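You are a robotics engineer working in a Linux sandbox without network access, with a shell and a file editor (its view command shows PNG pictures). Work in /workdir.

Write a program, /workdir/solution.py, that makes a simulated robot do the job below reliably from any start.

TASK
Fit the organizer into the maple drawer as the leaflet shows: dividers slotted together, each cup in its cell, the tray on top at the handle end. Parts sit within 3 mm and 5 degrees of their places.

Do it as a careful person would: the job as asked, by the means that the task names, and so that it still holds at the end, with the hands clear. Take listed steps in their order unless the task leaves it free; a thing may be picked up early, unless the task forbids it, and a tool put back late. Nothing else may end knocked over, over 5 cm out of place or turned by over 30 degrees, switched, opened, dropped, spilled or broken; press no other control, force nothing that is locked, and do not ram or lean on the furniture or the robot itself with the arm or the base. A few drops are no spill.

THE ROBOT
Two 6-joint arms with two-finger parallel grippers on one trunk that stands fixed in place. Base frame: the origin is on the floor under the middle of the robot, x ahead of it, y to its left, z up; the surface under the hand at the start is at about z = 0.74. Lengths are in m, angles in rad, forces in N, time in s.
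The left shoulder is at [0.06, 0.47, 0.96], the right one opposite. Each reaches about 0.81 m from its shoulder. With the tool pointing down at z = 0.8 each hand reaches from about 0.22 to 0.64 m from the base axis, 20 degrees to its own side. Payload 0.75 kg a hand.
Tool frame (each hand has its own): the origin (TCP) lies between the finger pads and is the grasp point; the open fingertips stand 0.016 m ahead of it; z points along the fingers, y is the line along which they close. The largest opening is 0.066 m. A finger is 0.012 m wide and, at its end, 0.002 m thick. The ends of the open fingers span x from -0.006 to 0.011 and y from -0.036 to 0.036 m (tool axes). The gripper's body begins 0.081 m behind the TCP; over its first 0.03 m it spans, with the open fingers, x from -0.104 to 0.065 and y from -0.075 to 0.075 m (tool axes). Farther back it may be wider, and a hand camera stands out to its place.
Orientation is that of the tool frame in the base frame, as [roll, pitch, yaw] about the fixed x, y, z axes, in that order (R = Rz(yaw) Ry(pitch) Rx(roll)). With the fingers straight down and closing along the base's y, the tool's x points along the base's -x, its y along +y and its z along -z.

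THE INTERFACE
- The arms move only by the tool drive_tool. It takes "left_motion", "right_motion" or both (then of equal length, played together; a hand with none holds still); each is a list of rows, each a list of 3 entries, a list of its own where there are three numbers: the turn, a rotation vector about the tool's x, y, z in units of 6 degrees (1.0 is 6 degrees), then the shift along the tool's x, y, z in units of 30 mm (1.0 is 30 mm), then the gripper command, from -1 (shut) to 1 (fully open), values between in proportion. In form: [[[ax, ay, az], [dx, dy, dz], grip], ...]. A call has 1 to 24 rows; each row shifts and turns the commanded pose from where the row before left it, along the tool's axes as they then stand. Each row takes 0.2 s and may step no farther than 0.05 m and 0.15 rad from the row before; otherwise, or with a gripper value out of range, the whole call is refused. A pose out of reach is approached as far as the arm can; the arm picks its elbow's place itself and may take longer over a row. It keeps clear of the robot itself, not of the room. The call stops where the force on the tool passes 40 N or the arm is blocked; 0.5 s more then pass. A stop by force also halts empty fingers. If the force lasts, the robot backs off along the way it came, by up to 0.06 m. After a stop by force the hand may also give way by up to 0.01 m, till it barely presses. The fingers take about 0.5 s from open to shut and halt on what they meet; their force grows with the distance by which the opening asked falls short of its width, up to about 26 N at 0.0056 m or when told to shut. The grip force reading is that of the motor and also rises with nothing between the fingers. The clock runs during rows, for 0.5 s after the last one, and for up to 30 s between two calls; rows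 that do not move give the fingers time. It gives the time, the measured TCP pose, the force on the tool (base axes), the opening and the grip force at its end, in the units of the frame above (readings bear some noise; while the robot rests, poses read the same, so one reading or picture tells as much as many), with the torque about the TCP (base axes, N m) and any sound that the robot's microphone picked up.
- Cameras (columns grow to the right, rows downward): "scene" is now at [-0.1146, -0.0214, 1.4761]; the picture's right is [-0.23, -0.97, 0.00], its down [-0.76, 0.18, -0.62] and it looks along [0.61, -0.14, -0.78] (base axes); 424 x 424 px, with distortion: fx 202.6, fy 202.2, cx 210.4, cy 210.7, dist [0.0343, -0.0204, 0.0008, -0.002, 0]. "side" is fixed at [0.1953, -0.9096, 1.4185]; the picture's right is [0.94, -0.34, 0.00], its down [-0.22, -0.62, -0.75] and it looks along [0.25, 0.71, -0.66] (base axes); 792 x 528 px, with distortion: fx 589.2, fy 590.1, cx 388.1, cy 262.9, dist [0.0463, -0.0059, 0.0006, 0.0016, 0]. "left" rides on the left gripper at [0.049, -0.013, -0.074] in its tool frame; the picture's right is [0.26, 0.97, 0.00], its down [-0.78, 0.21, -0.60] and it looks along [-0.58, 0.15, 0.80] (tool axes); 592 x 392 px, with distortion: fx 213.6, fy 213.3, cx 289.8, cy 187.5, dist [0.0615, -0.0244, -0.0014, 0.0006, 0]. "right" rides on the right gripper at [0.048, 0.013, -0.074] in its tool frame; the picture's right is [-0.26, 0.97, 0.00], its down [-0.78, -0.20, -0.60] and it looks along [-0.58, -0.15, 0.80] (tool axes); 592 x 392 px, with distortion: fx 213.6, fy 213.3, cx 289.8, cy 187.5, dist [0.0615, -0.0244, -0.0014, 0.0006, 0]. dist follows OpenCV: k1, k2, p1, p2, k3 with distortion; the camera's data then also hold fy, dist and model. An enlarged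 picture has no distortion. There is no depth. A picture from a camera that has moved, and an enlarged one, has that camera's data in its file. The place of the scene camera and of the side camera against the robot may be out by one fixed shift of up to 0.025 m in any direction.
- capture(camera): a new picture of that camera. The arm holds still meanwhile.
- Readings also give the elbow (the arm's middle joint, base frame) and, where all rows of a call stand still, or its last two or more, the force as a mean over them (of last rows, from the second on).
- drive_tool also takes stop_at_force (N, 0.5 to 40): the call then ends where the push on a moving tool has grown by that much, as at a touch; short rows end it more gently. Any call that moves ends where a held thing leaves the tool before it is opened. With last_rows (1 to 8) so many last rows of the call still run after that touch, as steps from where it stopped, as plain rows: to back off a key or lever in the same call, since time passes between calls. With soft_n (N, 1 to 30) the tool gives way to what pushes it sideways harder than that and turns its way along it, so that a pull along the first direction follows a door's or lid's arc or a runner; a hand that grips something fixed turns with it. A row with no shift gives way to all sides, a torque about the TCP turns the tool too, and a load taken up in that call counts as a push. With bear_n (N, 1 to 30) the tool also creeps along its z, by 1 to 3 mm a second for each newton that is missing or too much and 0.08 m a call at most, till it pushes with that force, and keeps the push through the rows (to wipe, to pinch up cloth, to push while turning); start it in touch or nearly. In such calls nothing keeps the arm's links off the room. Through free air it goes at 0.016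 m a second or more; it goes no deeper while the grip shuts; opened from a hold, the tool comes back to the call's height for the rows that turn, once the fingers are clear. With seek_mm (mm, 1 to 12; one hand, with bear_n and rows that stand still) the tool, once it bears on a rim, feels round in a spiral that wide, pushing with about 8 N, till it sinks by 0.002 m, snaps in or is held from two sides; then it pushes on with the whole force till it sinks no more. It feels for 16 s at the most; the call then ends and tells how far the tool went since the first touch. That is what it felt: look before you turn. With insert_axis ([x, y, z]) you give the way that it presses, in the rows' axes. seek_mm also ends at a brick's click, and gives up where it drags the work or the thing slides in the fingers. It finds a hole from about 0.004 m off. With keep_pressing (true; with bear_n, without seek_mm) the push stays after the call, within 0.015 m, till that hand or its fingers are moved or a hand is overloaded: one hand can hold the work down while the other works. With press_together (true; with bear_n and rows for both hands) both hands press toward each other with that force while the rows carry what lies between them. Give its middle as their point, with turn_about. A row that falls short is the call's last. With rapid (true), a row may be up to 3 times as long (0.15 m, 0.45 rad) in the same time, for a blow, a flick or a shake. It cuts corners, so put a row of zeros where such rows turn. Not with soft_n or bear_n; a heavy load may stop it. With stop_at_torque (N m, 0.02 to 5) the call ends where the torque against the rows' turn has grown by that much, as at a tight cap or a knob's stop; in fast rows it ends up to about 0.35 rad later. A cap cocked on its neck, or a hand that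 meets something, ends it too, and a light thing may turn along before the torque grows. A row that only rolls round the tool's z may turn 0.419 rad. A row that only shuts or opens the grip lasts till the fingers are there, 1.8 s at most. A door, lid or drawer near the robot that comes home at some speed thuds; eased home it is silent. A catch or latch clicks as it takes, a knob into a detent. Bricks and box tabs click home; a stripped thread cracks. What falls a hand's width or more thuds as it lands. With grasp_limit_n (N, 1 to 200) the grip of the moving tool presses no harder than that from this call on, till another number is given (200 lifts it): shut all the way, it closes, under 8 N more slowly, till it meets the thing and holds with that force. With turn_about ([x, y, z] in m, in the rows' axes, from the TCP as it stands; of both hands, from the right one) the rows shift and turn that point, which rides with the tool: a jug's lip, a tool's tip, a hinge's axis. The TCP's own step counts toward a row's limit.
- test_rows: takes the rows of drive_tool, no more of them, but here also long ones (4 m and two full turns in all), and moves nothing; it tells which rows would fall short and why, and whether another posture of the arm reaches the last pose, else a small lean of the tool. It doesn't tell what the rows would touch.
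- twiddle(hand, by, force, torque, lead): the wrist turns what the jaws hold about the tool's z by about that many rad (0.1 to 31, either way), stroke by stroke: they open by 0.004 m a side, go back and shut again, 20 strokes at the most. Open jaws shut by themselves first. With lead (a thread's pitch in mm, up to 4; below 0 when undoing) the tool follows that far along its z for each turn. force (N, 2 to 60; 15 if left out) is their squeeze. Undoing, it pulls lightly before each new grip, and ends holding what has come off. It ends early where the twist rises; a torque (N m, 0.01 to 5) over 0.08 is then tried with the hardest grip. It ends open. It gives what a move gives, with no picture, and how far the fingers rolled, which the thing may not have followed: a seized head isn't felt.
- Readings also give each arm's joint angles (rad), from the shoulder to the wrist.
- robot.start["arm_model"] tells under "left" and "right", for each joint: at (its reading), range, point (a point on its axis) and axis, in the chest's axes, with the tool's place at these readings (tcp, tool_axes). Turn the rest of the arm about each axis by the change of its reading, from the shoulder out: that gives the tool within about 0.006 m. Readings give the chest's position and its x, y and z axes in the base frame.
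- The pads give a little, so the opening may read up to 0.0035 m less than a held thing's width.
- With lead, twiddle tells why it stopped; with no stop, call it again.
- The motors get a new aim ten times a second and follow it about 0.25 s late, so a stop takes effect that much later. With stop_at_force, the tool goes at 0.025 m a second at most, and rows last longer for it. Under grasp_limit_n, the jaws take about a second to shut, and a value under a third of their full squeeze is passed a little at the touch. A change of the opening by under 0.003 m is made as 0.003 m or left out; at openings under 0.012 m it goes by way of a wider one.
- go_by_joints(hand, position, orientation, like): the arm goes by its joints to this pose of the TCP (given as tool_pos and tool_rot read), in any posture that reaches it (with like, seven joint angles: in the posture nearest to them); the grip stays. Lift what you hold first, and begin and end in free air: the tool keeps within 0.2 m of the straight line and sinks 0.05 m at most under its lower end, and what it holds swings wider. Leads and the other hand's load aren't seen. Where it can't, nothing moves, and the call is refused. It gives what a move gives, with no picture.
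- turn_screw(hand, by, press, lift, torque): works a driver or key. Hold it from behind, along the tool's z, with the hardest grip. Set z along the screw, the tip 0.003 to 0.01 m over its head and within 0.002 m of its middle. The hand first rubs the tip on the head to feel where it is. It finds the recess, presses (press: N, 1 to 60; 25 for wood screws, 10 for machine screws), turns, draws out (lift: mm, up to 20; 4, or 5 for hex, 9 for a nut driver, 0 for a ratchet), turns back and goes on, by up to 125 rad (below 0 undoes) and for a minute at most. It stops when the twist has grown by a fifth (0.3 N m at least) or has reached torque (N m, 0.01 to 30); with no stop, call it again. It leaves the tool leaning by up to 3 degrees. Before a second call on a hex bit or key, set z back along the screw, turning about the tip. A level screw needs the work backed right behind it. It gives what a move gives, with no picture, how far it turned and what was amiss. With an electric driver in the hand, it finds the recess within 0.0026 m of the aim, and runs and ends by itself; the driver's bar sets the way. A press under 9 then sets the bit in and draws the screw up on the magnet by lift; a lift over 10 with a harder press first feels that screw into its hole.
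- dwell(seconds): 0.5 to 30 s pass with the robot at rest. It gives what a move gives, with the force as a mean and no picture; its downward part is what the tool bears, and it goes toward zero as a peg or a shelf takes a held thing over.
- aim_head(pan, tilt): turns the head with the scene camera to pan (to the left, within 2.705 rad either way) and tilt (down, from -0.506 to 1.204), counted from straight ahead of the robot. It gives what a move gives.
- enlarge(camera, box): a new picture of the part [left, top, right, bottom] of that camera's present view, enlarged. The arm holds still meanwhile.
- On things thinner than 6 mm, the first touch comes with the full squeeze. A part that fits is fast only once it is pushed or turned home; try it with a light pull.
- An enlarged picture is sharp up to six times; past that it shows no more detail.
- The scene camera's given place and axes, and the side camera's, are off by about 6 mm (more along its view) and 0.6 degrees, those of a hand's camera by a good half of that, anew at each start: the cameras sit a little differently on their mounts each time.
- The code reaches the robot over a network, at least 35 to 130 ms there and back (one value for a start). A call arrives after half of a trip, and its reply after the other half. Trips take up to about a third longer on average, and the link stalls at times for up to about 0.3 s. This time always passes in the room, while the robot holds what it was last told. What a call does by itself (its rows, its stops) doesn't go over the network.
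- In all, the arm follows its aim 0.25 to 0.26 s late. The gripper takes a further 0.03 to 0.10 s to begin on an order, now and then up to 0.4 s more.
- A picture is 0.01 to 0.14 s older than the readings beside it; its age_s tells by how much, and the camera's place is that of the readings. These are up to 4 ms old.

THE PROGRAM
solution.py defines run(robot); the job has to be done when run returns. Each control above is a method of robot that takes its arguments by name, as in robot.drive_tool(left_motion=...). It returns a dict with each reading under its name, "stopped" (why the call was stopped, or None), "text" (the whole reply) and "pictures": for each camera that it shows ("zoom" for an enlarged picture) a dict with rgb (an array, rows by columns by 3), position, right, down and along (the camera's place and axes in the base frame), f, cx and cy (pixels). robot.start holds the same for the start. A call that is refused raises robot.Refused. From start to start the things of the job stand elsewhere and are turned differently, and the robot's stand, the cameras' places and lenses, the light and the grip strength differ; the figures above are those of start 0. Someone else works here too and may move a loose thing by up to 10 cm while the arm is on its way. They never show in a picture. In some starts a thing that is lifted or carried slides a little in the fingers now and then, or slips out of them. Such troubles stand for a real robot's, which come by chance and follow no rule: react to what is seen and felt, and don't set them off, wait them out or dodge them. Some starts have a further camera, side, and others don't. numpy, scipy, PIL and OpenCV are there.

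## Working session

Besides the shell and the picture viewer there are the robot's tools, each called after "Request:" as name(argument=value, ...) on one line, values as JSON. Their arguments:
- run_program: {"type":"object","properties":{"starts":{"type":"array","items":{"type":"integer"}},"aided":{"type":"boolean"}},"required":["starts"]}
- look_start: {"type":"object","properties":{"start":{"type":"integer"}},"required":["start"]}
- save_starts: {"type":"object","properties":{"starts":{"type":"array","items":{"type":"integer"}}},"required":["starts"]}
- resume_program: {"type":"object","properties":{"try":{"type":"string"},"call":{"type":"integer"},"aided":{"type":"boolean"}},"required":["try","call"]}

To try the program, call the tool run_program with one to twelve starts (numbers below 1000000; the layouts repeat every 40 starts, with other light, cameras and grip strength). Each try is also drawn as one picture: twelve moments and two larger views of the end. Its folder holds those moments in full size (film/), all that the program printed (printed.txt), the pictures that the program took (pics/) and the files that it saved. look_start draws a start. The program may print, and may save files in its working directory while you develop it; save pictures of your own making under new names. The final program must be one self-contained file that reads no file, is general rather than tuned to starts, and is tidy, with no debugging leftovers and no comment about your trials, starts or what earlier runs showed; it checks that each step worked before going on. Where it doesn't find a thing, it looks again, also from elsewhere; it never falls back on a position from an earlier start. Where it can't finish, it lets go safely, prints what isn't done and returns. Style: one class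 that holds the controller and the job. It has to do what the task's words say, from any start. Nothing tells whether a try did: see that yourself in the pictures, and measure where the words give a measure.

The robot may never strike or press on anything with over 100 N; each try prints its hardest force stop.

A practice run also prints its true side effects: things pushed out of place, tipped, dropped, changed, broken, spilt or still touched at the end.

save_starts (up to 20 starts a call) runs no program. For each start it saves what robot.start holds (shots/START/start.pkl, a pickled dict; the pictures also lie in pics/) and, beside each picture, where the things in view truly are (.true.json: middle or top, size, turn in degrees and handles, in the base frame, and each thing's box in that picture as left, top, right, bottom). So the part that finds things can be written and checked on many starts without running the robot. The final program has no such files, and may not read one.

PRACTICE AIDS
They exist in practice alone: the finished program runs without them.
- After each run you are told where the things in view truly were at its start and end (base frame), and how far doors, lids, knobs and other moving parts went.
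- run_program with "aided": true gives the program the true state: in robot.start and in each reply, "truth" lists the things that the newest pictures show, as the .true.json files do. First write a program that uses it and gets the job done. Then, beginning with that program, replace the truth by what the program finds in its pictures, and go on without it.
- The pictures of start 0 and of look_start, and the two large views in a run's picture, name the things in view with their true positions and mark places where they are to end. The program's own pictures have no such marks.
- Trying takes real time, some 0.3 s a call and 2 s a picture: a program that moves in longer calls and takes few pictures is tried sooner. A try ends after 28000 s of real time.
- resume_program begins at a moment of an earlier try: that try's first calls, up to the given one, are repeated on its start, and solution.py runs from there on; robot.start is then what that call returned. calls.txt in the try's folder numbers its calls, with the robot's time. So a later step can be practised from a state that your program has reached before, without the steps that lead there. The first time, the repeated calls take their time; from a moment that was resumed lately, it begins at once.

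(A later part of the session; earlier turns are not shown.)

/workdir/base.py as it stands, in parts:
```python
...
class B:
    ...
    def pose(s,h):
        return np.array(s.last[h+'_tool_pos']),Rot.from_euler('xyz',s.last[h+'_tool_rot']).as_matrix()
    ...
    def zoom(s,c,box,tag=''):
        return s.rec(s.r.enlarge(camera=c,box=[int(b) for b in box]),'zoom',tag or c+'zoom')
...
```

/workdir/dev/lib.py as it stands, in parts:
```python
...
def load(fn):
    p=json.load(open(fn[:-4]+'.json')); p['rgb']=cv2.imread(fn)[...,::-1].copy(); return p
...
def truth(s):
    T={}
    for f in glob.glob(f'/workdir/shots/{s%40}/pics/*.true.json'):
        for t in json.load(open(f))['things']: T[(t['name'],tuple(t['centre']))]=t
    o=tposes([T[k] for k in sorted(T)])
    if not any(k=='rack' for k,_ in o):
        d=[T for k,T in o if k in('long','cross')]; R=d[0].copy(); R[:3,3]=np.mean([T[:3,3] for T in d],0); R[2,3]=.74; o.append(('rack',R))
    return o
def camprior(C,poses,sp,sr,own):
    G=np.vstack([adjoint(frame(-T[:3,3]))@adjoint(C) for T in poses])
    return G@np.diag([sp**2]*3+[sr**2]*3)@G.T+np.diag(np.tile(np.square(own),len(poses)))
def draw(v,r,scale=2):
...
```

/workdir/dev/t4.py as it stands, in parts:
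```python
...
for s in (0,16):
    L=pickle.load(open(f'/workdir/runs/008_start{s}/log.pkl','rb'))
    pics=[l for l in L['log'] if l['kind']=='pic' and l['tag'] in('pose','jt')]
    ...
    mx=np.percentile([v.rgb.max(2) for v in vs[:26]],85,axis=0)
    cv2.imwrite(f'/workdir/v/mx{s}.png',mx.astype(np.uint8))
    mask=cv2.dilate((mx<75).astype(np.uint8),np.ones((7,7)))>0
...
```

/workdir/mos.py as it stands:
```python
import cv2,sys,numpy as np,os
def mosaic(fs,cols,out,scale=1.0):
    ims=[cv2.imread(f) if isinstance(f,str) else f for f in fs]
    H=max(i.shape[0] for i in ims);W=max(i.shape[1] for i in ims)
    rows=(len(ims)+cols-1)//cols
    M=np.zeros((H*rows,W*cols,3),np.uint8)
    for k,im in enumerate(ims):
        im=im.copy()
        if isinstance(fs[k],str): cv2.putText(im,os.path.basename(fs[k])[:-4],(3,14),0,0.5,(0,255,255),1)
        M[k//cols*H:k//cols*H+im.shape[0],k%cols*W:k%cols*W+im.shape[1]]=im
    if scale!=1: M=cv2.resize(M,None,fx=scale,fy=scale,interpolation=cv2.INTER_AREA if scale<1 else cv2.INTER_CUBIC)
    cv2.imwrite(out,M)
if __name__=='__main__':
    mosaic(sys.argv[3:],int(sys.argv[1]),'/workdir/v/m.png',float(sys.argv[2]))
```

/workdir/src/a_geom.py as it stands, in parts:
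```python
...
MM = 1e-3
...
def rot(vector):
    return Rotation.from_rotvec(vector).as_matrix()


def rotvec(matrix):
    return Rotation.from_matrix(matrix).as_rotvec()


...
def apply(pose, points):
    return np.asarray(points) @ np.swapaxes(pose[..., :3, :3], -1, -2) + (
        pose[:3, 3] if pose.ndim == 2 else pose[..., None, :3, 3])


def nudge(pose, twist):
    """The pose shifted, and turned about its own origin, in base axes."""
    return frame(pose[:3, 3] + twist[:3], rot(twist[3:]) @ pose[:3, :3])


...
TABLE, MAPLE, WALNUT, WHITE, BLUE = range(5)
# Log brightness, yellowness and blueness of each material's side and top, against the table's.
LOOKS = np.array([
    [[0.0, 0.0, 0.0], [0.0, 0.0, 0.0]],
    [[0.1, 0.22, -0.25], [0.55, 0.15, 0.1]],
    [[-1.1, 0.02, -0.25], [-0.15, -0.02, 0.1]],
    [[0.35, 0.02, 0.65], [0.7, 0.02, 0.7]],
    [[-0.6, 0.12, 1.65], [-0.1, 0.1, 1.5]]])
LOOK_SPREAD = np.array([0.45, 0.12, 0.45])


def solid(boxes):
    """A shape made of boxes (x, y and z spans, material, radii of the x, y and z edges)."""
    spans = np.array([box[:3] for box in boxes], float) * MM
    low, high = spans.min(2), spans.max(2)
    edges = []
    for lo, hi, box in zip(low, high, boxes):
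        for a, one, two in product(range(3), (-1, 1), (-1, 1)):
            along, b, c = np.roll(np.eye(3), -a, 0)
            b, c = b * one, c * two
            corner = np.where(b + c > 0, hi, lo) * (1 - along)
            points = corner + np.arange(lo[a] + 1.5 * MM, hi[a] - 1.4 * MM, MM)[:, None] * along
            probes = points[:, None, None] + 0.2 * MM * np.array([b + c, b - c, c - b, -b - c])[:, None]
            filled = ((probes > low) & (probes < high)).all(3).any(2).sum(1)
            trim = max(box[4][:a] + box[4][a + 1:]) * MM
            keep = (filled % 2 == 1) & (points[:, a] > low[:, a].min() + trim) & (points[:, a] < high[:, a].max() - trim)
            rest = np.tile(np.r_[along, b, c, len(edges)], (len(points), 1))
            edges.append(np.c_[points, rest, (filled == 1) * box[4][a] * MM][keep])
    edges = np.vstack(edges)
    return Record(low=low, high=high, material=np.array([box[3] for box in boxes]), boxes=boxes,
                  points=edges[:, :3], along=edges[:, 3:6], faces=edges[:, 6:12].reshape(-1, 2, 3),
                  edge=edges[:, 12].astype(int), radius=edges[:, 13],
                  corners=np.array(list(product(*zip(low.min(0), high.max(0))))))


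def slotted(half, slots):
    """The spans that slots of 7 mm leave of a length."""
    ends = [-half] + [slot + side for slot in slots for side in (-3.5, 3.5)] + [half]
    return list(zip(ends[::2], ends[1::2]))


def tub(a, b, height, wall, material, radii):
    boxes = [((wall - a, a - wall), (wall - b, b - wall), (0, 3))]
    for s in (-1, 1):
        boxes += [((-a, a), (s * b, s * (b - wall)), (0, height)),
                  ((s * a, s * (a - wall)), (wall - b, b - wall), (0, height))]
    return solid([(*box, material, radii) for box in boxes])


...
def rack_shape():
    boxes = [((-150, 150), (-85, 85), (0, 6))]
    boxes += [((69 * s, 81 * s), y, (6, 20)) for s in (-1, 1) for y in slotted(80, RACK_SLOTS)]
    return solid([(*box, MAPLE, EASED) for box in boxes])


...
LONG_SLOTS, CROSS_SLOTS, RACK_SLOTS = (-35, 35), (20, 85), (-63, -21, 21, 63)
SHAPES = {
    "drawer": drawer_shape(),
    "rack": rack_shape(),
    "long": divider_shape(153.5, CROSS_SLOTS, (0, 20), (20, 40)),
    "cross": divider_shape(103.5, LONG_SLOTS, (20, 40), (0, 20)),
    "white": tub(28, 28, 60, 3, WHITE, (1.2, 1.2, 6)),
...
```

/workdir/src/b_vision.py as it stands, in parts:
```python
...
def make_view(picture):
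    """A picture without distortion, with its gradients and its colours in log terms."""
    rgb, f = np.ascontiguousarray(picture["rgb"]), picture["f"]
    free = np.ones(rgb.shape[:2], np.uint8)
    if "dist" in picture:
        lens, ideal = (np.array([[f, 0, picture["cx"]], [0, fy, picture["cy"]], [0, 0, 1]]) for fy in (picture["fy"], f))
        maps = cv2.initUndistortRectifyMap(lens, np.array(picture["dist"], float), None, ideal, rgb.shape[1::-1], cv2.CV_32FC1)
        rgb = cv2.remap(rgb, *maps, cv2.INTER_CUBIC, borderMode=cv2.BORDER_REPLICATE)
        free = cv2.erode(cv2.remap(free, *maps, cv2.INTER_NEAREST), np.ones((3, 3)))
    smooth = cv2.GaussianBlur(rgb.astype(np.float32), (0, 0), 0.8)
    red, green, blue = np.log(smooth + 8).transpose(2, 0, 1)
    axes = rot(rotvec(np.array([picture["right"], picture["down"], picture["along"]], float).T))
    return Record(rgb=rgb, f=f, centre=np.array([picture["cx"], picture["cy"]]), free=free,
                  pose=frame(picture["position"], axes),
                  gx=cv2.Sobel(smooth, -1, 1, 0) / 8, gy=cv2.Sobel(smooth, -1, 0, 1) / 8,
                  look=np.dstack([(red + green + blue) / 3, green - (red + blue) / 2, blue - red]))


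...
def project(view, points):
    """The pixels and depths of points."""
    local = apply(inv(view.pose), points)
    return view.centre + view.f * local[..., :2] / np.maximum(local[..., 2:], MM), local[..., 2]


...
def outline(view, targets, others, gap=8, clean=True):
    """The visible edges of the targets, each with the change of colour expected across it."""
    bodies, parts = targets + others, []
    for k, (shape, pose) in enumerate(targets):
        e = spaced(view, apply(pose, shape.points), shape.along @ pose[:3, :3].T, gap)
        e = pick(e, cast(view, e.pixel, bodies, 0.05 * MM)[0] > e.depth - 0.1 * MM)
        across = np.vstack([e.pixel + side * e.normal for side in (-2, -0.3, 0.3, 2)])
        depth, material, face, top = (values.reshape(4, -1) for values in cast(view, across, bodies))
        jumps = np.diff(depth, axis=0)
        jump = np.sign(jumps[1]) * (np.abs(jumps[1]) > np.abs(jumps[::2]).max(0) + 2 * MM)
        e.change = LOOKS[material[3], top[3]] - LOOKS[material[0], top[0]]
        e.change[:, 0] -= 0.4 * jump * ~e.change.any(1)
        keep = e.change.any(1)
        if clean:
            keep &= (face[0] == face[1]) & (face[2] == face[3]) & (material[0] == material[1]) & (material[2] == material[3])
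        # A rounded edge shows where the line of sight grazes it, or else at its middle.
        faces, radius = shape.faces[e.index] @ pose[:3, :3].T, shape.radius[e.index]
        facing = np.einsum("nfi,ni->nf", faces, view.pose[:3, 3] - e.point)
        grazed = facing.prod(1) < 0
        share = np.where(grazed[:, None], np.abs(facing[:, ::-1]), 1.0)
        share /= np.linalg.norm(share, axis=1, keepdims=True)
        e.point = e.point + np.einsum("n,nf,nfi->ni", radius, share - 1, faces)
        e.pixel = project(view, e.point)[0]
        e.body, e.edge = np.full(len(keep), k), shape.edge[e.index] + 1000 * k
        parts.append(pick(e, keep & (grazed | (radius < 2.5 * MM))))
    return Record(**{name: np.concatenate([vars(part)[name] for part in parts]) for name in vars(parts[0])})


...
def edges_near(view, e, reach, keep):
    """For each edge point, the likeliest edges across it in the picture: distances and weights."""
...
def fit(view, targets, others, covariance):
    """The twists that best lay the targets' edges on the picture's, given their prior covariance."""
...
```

View /workdir/v/m.png

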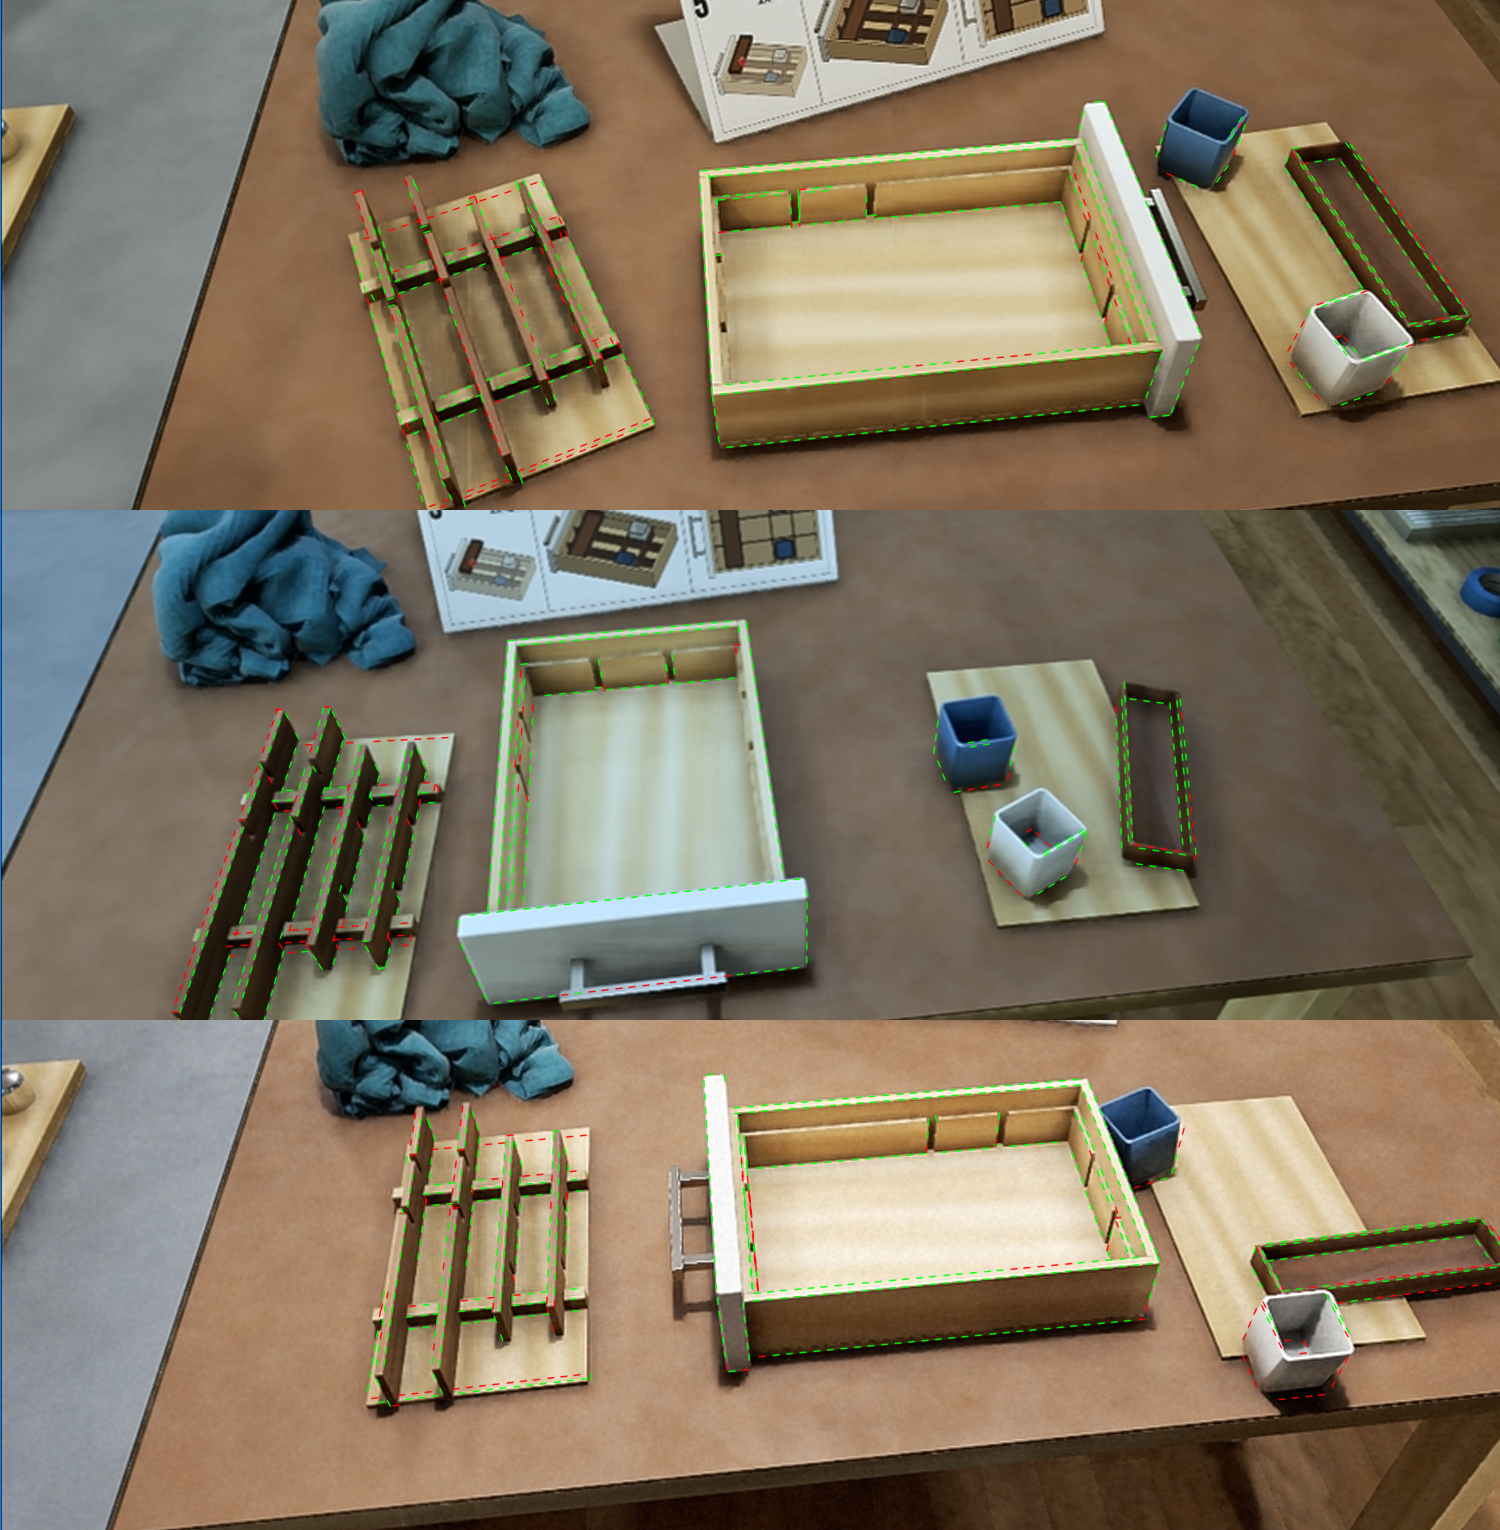

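```bash
cd /workdir/dev && python3 - <<'E'
import re
s=open('../src/a_geom.py').read()
a=s.index('LOOKS = np.array(['); b=s.index('def solid')
s=s[:a]+'''LOOKS = np.array([
    [[0.0, 0.0, 0.0], [0.0, 0.0, 0.0]],
    [[-0.15, 0.10, -0.26], [0.45, 0.05, 0.2]],
    [[-1.0, 0.04, -0.4], [-0.2, -0.03, 0.0]],
    [[0.15, 0.01, 0.4], [0.7, -0.01, 0.55]],
    [[-0.6, 0.04, 1.1], [-0.05, 0.01, 1.0]]])
LOOK_SPREAD = np.array([0.4, 0.1, 0.35])


'''+s[b:]
open('../src/a_geom.py','w').write(s)
E
ls ../runs/006_start10/pics/*.png ../runs/007_start10/pics/*.png | xargs -n1 basename | tr '\n' ' '; cat ../e2.py; cat > t9.py <<'E'
from lib import *
ims=[]
for s in (10,11):
  tr=truth(s)
  for fn in sorted(glob.glob(f'/workdir/runs/006_start{s}/pics/*zoom.png')):
    v=make_view(load(fn))
    ins=[(k,T) for k,T in tr if (np.abs(project(v,T[:3,3])[0]/v.free.shape[::-1]-.5)<.6).all()]
    if not ins or all(k=='drawer' for k,_ in ins): continue
    tg=[(SHAPES[k],T) for k,T in ins]; ot=[(SHAPES[k],T) for k,T in tr if not any(T is U for _,U in ins)]
    r=fit(v,tg,ot,camprior(v.pose,[T for _,T in tg],.014,.012,[.001,.001,.001,.03,.03,.01]))
    print(s,fn[-12:],v.f,' '.join(f'{k}:{a:.2f}/{n}' for (k,_),a,n in zip(ins,r.share,r.count)))
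    ims.append(draw(v,r,1.15))
mosaic(ims[:6],2,'/workdir/v/m.png')
E
python3 t9.py
```

```text
000_left.png 000_right.png 000_scene.png 000_side.png 004_side.png 005_zoom.png 006_zoom.png 007_zoom.png 008_zoom.png 009_zoom.png 010_zoom.png 011_zoom.png 012_zoom.png 013_zoom.png 014_zoom.png 015_zoom.png 000_left.png 000_right.png 000_scene.png 000_side.png 004_left.png 006_left.png 008_left.png 010_left.png 013_left.png 014_zoom.png 016_left.png 018_left.png 019_zoom.png 020_zoom.png 021_zoom.png 025_left.png 028_left.png 031_left.png 035_left.png 038_left.png 041_left.png 045_left.png 048_left.png 051_left.png 054_left.png def run(robot):
    b=B(robot)
    T={}
    for t in robot.start['truth']: T.setdefault(t['name'],[]).append(t)
    b.go('left',[0.25,0.62,1.05],down(0))
    b.go('right',[0.25,-0.62,1.05],down(0))
    pic=b.cap('side')
    def z(P,cam='side',w=132,h=88):
        u=proj(pic,P); print(P,u)
        x0=int(np.clip(u[0]-w/2,0,pic['rgb'].shape[1]-w)); y0=int(np.clip(u[1]-h/2,0,pic['rgb'].shape[0]-h))
        return b.zoom(cam,[x0,y0,x0+w,y0+h])
    d=T['maple drawer case'][0]; R=Rot.from_euler('z',d['yaw'],degrees=True).as_matrix(); c=np.array(d['centre'])
    for x,y in [(0.15,0.05),(0.15,-0.05),(0.05,0.1),(0.05,-0.1),(-0.13,0.06),(-0.13,-0.06)]:
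        z(c+R@[x,y,0])
    d=T['divider board'][0]; R=Rot.from_euler('z',d['yaw'],degrees=True).as_matrix(); c=np.array(d['centre'])
    for x,y in [(0.0,0.08),(0,-0.08)]:
        z(c+R@[x,y,0.01])
    z(T['white organizer cup'][0]['centre']); z(T['sliding top tray'][0]['centre'])
    if abs(T['maple drawer case'][0]['yaw']+91)<0.5:
        b.zoom('side',[250,145,382,233])
    else:
        b.zoom('side',[575,190,707,278]); b.zoom('side',[600,130,732,218]);b.zoom('side',[540,95,672,183]);b.zoom('side',[460,150,592,238])
10 005_zoom.png 2815.0 blue:0.79/108 white:0.82/72
10 006_zoom.png 2812.5 blue:0.89/47 drawer:0.93/486 white:0.75/60
10 007_zoom.png 2809.9 blue:0.88/8 drawer:0.90/471
10 011_zoom.png 2833.1 cross:0.97/108 cross:0.68/161 rack:0.71/224 long:0.75/241 long:0.58/169
10 012_zoom.png 2835.7 cross:0.95/133 cross:0.64/199 rack:0.53/188 long:0.70/260 long:0.58/202
10 013_zoom.png 2820.1 blue:0.78/46 tray:0.96/369 white:0.88/143
10 014_zoom.png 2825.3 blue:0.79/124 tray:0.95/367 white:0.87/141
10 015_zoom.png 2815.0 blue:0.79/52
11 009_zoom.png 3141.6 cross:0.93/71 cross:0.88/8 rack:0.85/20 long:0.00/0
11 010_zoom.png 3141.6 cross:0.92/179 cross:1.00/16 rack:0.72/99 long:1.00/4
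11 011_zoom.png 3150.2 cross:0.95/153 cross:1.00/140 rack:0.73/77 long:0.95/190 long:0.64/165
11 012_zoom.png 3150.2 cross:0.94/138 cross:1.00/120 rack:0.79/122 long:0.96/164 long:0.53/148
11 013_zoom.png 3161.8 white:0.75/246
11 014_zoom.png 3170.5 tray:0.63/611
```

View /workdir/v/m.png

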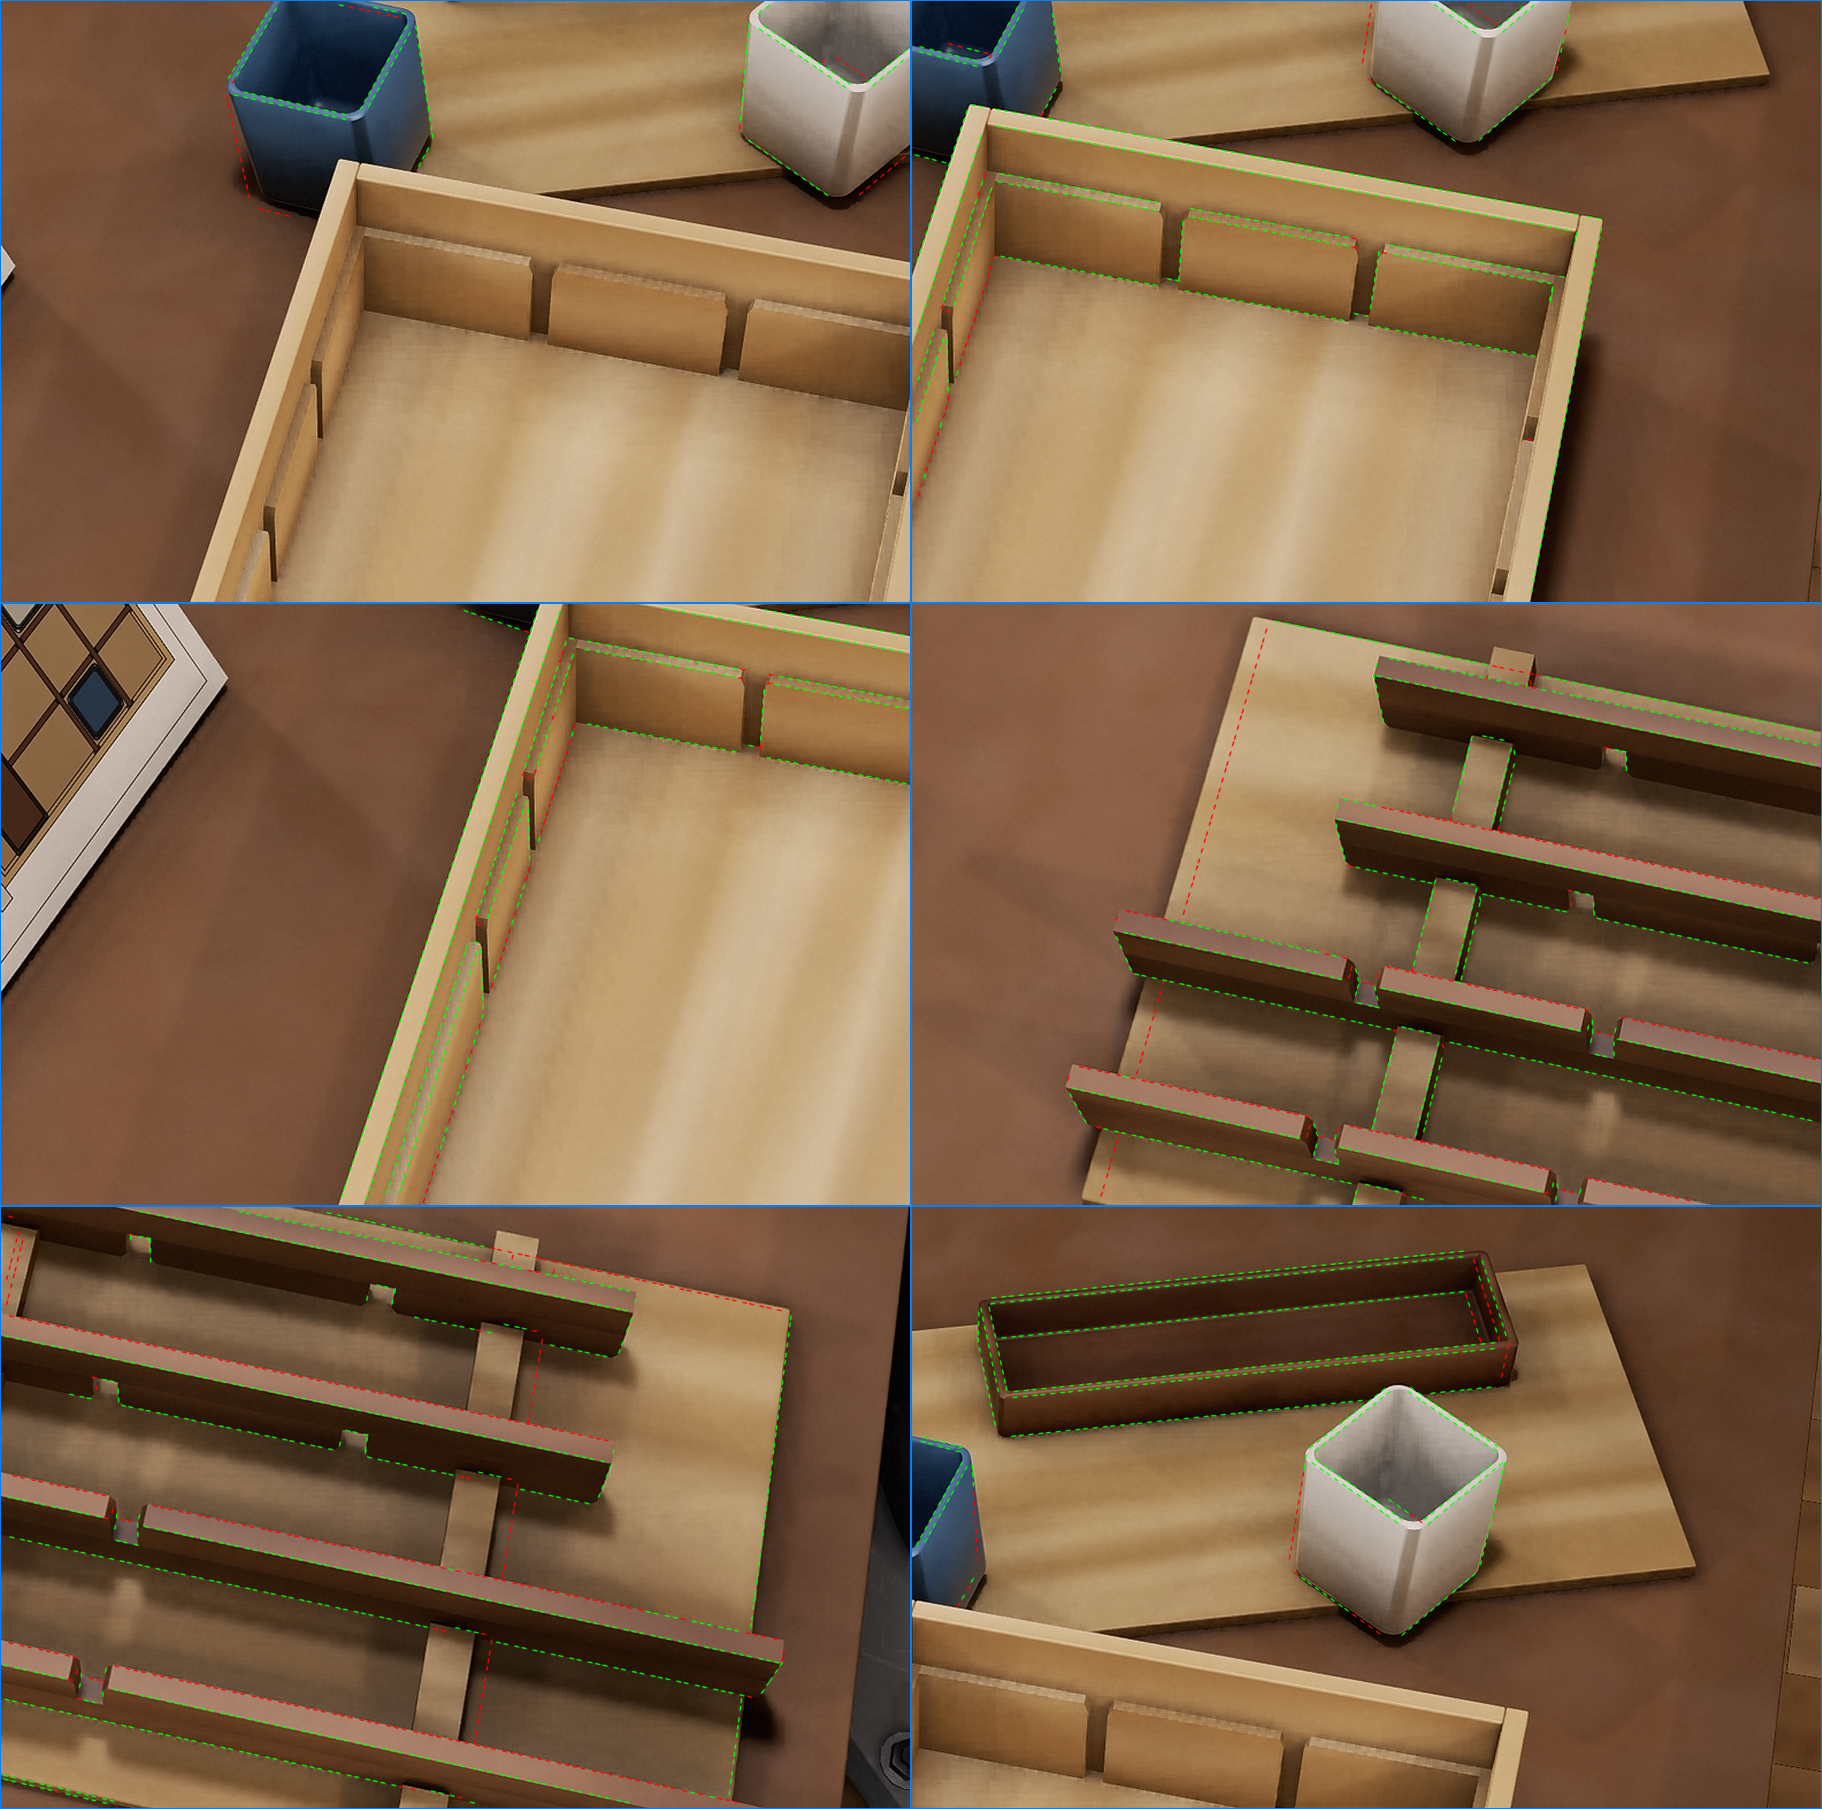

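```bash
cd /workdir/dev && python3 - <<'E'
s=open('../src/a_geom.py').read()
a=s.index('# Log brightness'); b=s.index('def solid')
s=s[:a]+'''# Brightness, yellowness and blueness of each material's side and top, against the table's.
LOOKS = np.array([
    [[0.0, 0.0, 0.0], [0.0, 0.0, 0.0]],
    [[-0.15, 0.09, -0.19], [0.45, 0.08, 0.0]],
    [[-1.0, -0.02, 0.05], [-0.2, -0.04, 0.09]],
    [[0.15, 0.02, 0.33], [0.7, 0.03, 0.23]],
    [[-0.6, 0.0, 1.37], [-0.05, 0.01, 1.02]]])
LOOK_SPREAD = np.array([0.45, 0.07, 0.3])


'''+s[b:]
s=s.replace("((69 * s, 81 * s), y, (6, 20)) for s in (-1, 1) for y in slotted(80, RACK_SLOTS)","((64 * s, 76 * s), y, (6, 20)) for s in (-1, 1) for y in slotted(85, RACK_SLOTS)")
s=s.replace("def tub(a, b, height, wall, material, radii):\n    boxes = [((wall - a, a - wall), (wall - b, b - wall), (0, 3))]","def tub(a, b, height, wall, material, radii, draft=0.0, floor=3):\n    \"\"\"An open box whose sides stand in by `draft` at the foot.\"\"\"\n    boxes = [((wall - a, a - wall), (wall - b, b - wall), (0, floor))]")
s=s.replace("    return solid([(*box, material, radii) for box in boxes])\n","    shape = solid([(*box, material, radii) for box in boxes])\n    shape.taper = draft * (1 - shape.points[:, 2:] / (height * MM)) / [a, b, np.inf]\n    return shape\n")
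s=s.replace("edge=edges[:, 12].astype(int), radius","edge=edges[:, 12].astype(int), taper=np.zeros((len(edges), 3)), radius")
open('../src/a_geom.py','w').write(s)
s=open('../src/b_vision.py').read()
s=s.replace("""    axes = rot(rotvec(np.array([picture["right"]""","""    bright = (red + green + blue) / 3
    # Shade warms every colour; the terms in `bright` take that out.
    look = np.dstack([bright, green - (red + blue) / 2 + 0.06 * bright, blue - red - 0.45 * bright])
    axes = rot(rotvec(np.array([picture["right"]""")
s=s.replace("""Sobel(smooth, -1, 0, 1) / 8,
                  look=np.dstack([(red + green + blue) / 3, green - (red + blue) / 2, blue - red]))""","""Sobel(smooth, -1, 0, 1) / 8, look=look)""")
s=s.replace("""        e.point = e.point + np.einsum(""","""        e.point = apply(pose, (shape.points * (1 - shape.taper))[e.index]) + np.einsum(""")
open('../src/b_vision.py','w').write(s)
E
cat > t10.py <<'E'
from lib import *
P=[]
for s in (10,11):
  tr=truth(s)
  for fn in sorted(glob.glob(f'/workdir/runs/006_start{s}/pics/*zoom.png')):
    v=make_view(load(fn))
    for k,T in tr:
        if k in('white','blue','tray') and (np.abs(project(v,T[:3,3])[0]/v.free.shape[::-1]-.5)<.42).all(): P.append((v,k,T,[(SHAPES[j],U) for j,U in tr if U is not T]))
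print([(k) for _,k,_,_ in P])
def ev(mk,kinds):
    sc=[];sh=[];rm=[]
    for v,k,T,ot in P:
        if k not in kinds: continue
        r=fit(v,[(mk(k),T)],ot,camprior(v.pose,[T],.012,.01,[.001,.001,.001,.06,.06,.01])); sc.append(r.score); sh.append(r.share[0]); rm.append(np.sqrt(np.mean(r.miss[r.good]**2)))
    return 'score %.1f share %.3f rms %.3f'%(np.sum(sc),np.mean(sh),np.mean(rm))
def search(mk,p,steps,kinds):
    for name in steps:
        res=[]
        for val in steps[name]:
            o=ev(lambda k:mk(k,{**p,name:val}),kinds); print(name,val,o); res.append(float(o.split()[1]))
        p[name]=steps[name][int(np.argmax(res))]
    print(p)
search(lambda k,p:tub(28,28,60,p['w'],WHITE if k=='white' else BLUE,(p['r'],p['r'],p['R']),p['d'],p['f']),dict(w=3,r=1.2,R=6,d=0,f=3),dict(d=[0,1,1.5,2,3],R=[5,6,7,8,9],w=[2,2.5,3],r=[.4,.8,1.2],f=[2,3,4]),('white','blue'))
search(lambda k,p:tub(28,103,22,p['w'],WALNUT,(p['r'],p['r'],p['R']),p['d'],p['f']),dict(w=4,r=1.5,R=4,d=0,f=3),dict(d=[0,.5,1],R=[2,4,6],w=[3,3.5,4,5],r=[.5,1,1.5,2],f=[2,3,4,5]),('tray',))
E
python3 t10.py
```

```text
['blue', 'white', 'white', 'tray', 'white', 'blue', 'tray', 'white', 'white', 'tray']
d 0 score 447.9 share 0.819 rms 0.516
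d 1 score 502.0 share 0.919 rms 0.475
d 1.5 score 517.0 share 0.932 rms 0.468
d 2 score 521.0 share 0.944 rms 0.479
d 3 score 504.9 share 0.905 rms 0.460
R 5 score 511.2 share 0.932 rms 0.547
R 6 score 521.0 share 0.944 rms 0.479
R 7 score 502.8 share 0.941 rms 0.477
R 8 score 487.6 share 0.925 rms 0.480
R 9 score 461.8 share 0.888 rms 0.527
w 2 score 399.0 share 0.904 rms 0.888
w 2.5 score 459.7 share 0.921 rms 0.690
w 3 score 521.0 share 0.944 rms 0.479
r 0.4 score 511.5 share 0.938 rms 0.513
r 0.8 score 515.5 share 0.936 rms 0.492
r 1.2 score 521.0 share 0.944 rms 0.479
f 2 score 523.9 share 0.958 rms 0.451
f 3 score 521.0 share 0.944 rms 0.479
f 4 score 520.3 share 0.931 rms 0.443
{'w': 3, 'r': 1.2, 'R': 6, 'd': 2, 'f': 2}
d 0 score 354.2 share 0.832 rms 0.662
d 0.5 score 354.7 share 0.789 rms 0.434
d 1 score 338.8 share 0.780 rms 0.512
R 2 score 367.0 share 0.791 rms 0.441
R 4 score 354.7 share 0.789 rms 0.434
R 6 score 343.9 share 0.784 rms 0.462
w 3 score 365.5 share 0.845 rms 0.527
w 3.5 score 351.9 share 0.812 rms 0.632
w 4 score 367.0 share 0.791 rms 0.441
w 5 score 310.4 share 0.731 rms 0.745
r 0.5 score 335.2 share 0.768 rms 0.717
r 1 score 358.9 share 0.783 rms 0.518
r 1.5 score 367.0 share 0.791 rms 0.441
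r 2 score 360.1 share 0.794 rms 0.558
f 2 score 358.8 share 0.779 rms 0.466
f 3 score 367.0 share 0.791 rms 0.441
f 4 score 387.0 share 0.874 rms 0.539
f 5 score 399.4 share 0.882 rms 0.395
{'w': 4, 'r': 1.5, 'R': 2, 'd': 0.5, 'f': 5}
```

```bash
cd /workdir/dev && sed -i '/^search(/d' t10.py && cat >> t10.py <<'E'
search(lambda k,p:tub(p['a'],p['a'],p['h'],p['w'],WHITE if k=='white' else BLUE,(p['r'],p['r'],p['R']),p['d'],p['f']),dict(a=28,h=60,w=3,r=1.2,R=6,d=2,f=2),dict(a=[27.8,28,28.2],w=[2.8,3,3.3,3.6],d=[1.5,2,2.5],r=[1,1.4]),('white','blue'))
search(lambda k,p:tub(p['a'],p['b'],22,p['w'],WALNUT,(p['r'],p['r'],p['R']),p['d'],p['f']),dict(a=28,b=103,w=4,r=1.5,R=2,d=0,f=5),dict(f=[4,5,6],d=[0,.5],R=[1.5,2,3],a=[27.7,28,28.3],b=[102.5,103,103.5],w=[3.7,4,4.3],r=[1,1.3,1.6]),('tray',))
E
python3 t10.py; cat > t11.py <<'E'
from lib import *
cal=pickle.load(open('cal.pkl','rb'))
acc={}
for s in (0,16):
    L=pickle.load(open(f'/workdir/runs/008_start{s}/log.pkl','rb'))
    pics=[l for l in L['log'] if l['kind']=='pic' and l['tag'] in('pose',)]
    mx=cv2.imread(f'/workdir/v/mx{s}.png',0); mask=cv2.dilate((mx<75).astype(np.uint8),np.ones((7,7)))>0
    for l,c in zip(pics,cal[s]['res']):
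        v=make_view(l['pic']); v.free[mask]=0; v.pose=c['C']; T=c['T']; sh=SHAPES['drawer']
        r=fit(v,[(sh,T)],[],camprior(v.pose,[T],.002,.01,[1e-4]*6)); e=r.edges; T=nudge(T,r.twist)
        if r.share[0]<.75: print('skip',r.share); continue
        d,w=edges_near(v,e,5,1)
        pull=np.c_[e.normal*v.f,-(e.normal*(e.pixel-v.centre)).sum(1)]/e.depth[:,None]@v.pose[:3,:3].T@T[:3,:3]*MM
        for i in range(len(d)):
            p=sh.points[e.index[i]]*1000; a=np.abs(sh.along[e.index[i]]).argmax()
            key=('xyz'[a],)+tuple(int(round(abs(x) if j==1 or abs(x)<163 and a==1 else x)) for j,x in enumerate(p) if j!=a)
            if a==2 and key[1] not in(-180,-162,162,154,-154,150,-150): key=('z','slot',key[2])
            g=pull[i]*np.r_[np.sign(p[:2]),1]; g[a]=0
            acc.setdefault(key,[]).append(np.r_[g,d[i,0],w[i,0]])
for k in sorted(acc,key=str):
    A=np.array(acc[k])
    if len(A)<40: continue
    ok=(A[:,4]>.2)&(np.abs(A[:,3])<3); g=A[ok,:3]; x=np.linalg.solve(g.T@g+np.eye(3)*3,g.T@A[ok,3])
    print(k,len(A),'ok %.2f'%ok.mean(),'shift(out,out,up)',np.round(x,2),'rms %.2f'%np.std(A[ok,3]-g@x))
E
python3 t11.py
```

```text
['blue', 'white', 'white', 'tray', 'white', 'blue', 'tray', 'white', 'white', 'tray']
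a 27.8 score 521.3 share 0.943 rms 0.447
a 28 score 523.9 share 0.958 rms 0.451
a 28.2 score 522.1 share 0.954 rms 0.454
w 2.8 score 509.2 share 0.956 rms 0.527
w 3 score 523.9 share 0.958 rms 0.451
w 3.3 score 522.1 share 0.951 rms 0.457
w 3.6 score 485.0 share 0.942 rms 0.642
d 1.5 score 511.6 share 0.934 rms 0.503
d 2 score 523.9 share 0.958 rms 0.451
d 2.5 score 523.0 share 0.940 rms 0.439
r 1 score 524.2 share 0.955 rms 0.432
r 1.4 score 521.0 share 0.960 rms 0.493
{'a': 28, 'h': 60, 'w': 3, 'r': 1, 'R': 6, 'd': 2, 'f': 2}
f 4 score 388.3 share 0.876 rms 0.542
f 5 score 383.2 share 0.853 rms 0.480
f 6 score 355.3 share 0.844 rms 0.676
d 0 score 388.3 share 0.876 rms 0.542
d 0.5 score 387.0 share 0.874 rms 0.539
R 1.5 score 387.6 share 0.874 rms 0.537
R 2 score 388.3 share 0.876 rms 0.542
R 3 score 376.1 share 0.866 rms 0.502
a 27.7 score 389.9 share 0.877 rms 0.510
a 28 score 388.3 share 0.876 rms 0.542
a 28.3 score 385.0 share 0.878 rms 0.581
b 102.5 score 388.2 share 0.874 rms 0.539
b 103 score 389.9 share 0.877 rms 0.510
b 103.5 score 391.6 share 0.879 rms 0.478
w 3.7 score 378.2 share 0.872 rms 0.542
w 4 score 391.6 share 0.879 rms 0.478
w 4.3 score 378.1 share 0.866 rms 0.503
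r 1 score 382.9 share 0.864 rms 0.501
r 1.3 score 393.2 share 0.872 rms 0.497
r 1.6 score 391.3 share 0.881 rms 0.486
{'a': 27.7, 'b': 103.5, 'w': 4, 'r': 1.3, 'R': 2, 'd': 0, 'f': 4}
skip [0.739]
skip [0.721]
skip [0.724]
('x', 100, 46) 1911 ok 0.72 shift(out,out,up) [ 0.   -0.3  -0.03] rms 0.56
('x', 100, 6) 1799 ok 0.80 shift(out,out,up) [ 0.    0.09 -0.13] rms 0.49
('x', 104, 46) 1926 ok 0.76 shift(out,out,up) [0.   0.15 0.09] rms 0.53
('x', 104, 6) 54 ok 0.70 shift(out,out,up) [ 0.   -1.42 -0.4 ] rms 1.13
('x', 104, 70) 2111 ok 0.90 shift(out,out,up) [ 0.    0.14 -0.45] rms 0.35
('x', 112, 70) 2118 ok 0.93 shift(out,out,up) [ 0.   -0.02  0.31] rms 0.29
('x', 125, 100) 42 ok 0.90 shift(out,out,up) [ 0.   -0.13 -0.68] rms 0.29
('y', -180, 100) 610 ok 0.93 shift(out,out,up) [ 0.55  0.   -0.7 ] rms 0.41
('y', 150, 46) 1028 ok 0.83 shift(out,out,up) [ 0.07  0.   -0.18] rms 0.46
('y', 150, 6) 1111 ok 0.92 shift(out,out,up) [-0.01  0.    0.32] rms 0.24
('y', 154, 46) 1021 ok 0.79 shift(out,out,up) [0.04 0.   0.33] rms 0.44
('y', 154, 6) 64 ok 0.77 shift(out,out,up) [-0.59  0.   -0.18] rms 1.04
('y', 154, 70) 1281 ok 0.92 shift(out,out,up) [ 0.08  0.   -0.43] rms 0.27
('y', 162, 70) 1268 ok 0.90 shift(out,out,up) [-0.24  0.    0.27] rms 0.32
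('z', 'slot', 100) 221 ok 0.68 shift(out,out,up) [ 0.02 -0.29  0.  ] rms 0.64
('z', -150, 32) 94 ok 0.80 shift(out,out,up) [0.09 0.09 0.  ] rms 0.30
('z', -150, 38) 50 ok 0.68 shift(out,out,up) [0.05 0.02 0.  ] rms 0.41
('z', -162, 125) 210 ok 0.83 shift(out,out,up) [0.06 0.17 0.  ] rms 0.35
('z', 150, 32) 100 ok 0.76 shift(out,out,up) [-0.48  0.05  0.  ] rms 0.65
('z', 150, 38) 64 ok 0.70 shift(out,out,up) [ 0.03 -0.25  0.  ] rms 0.31
```

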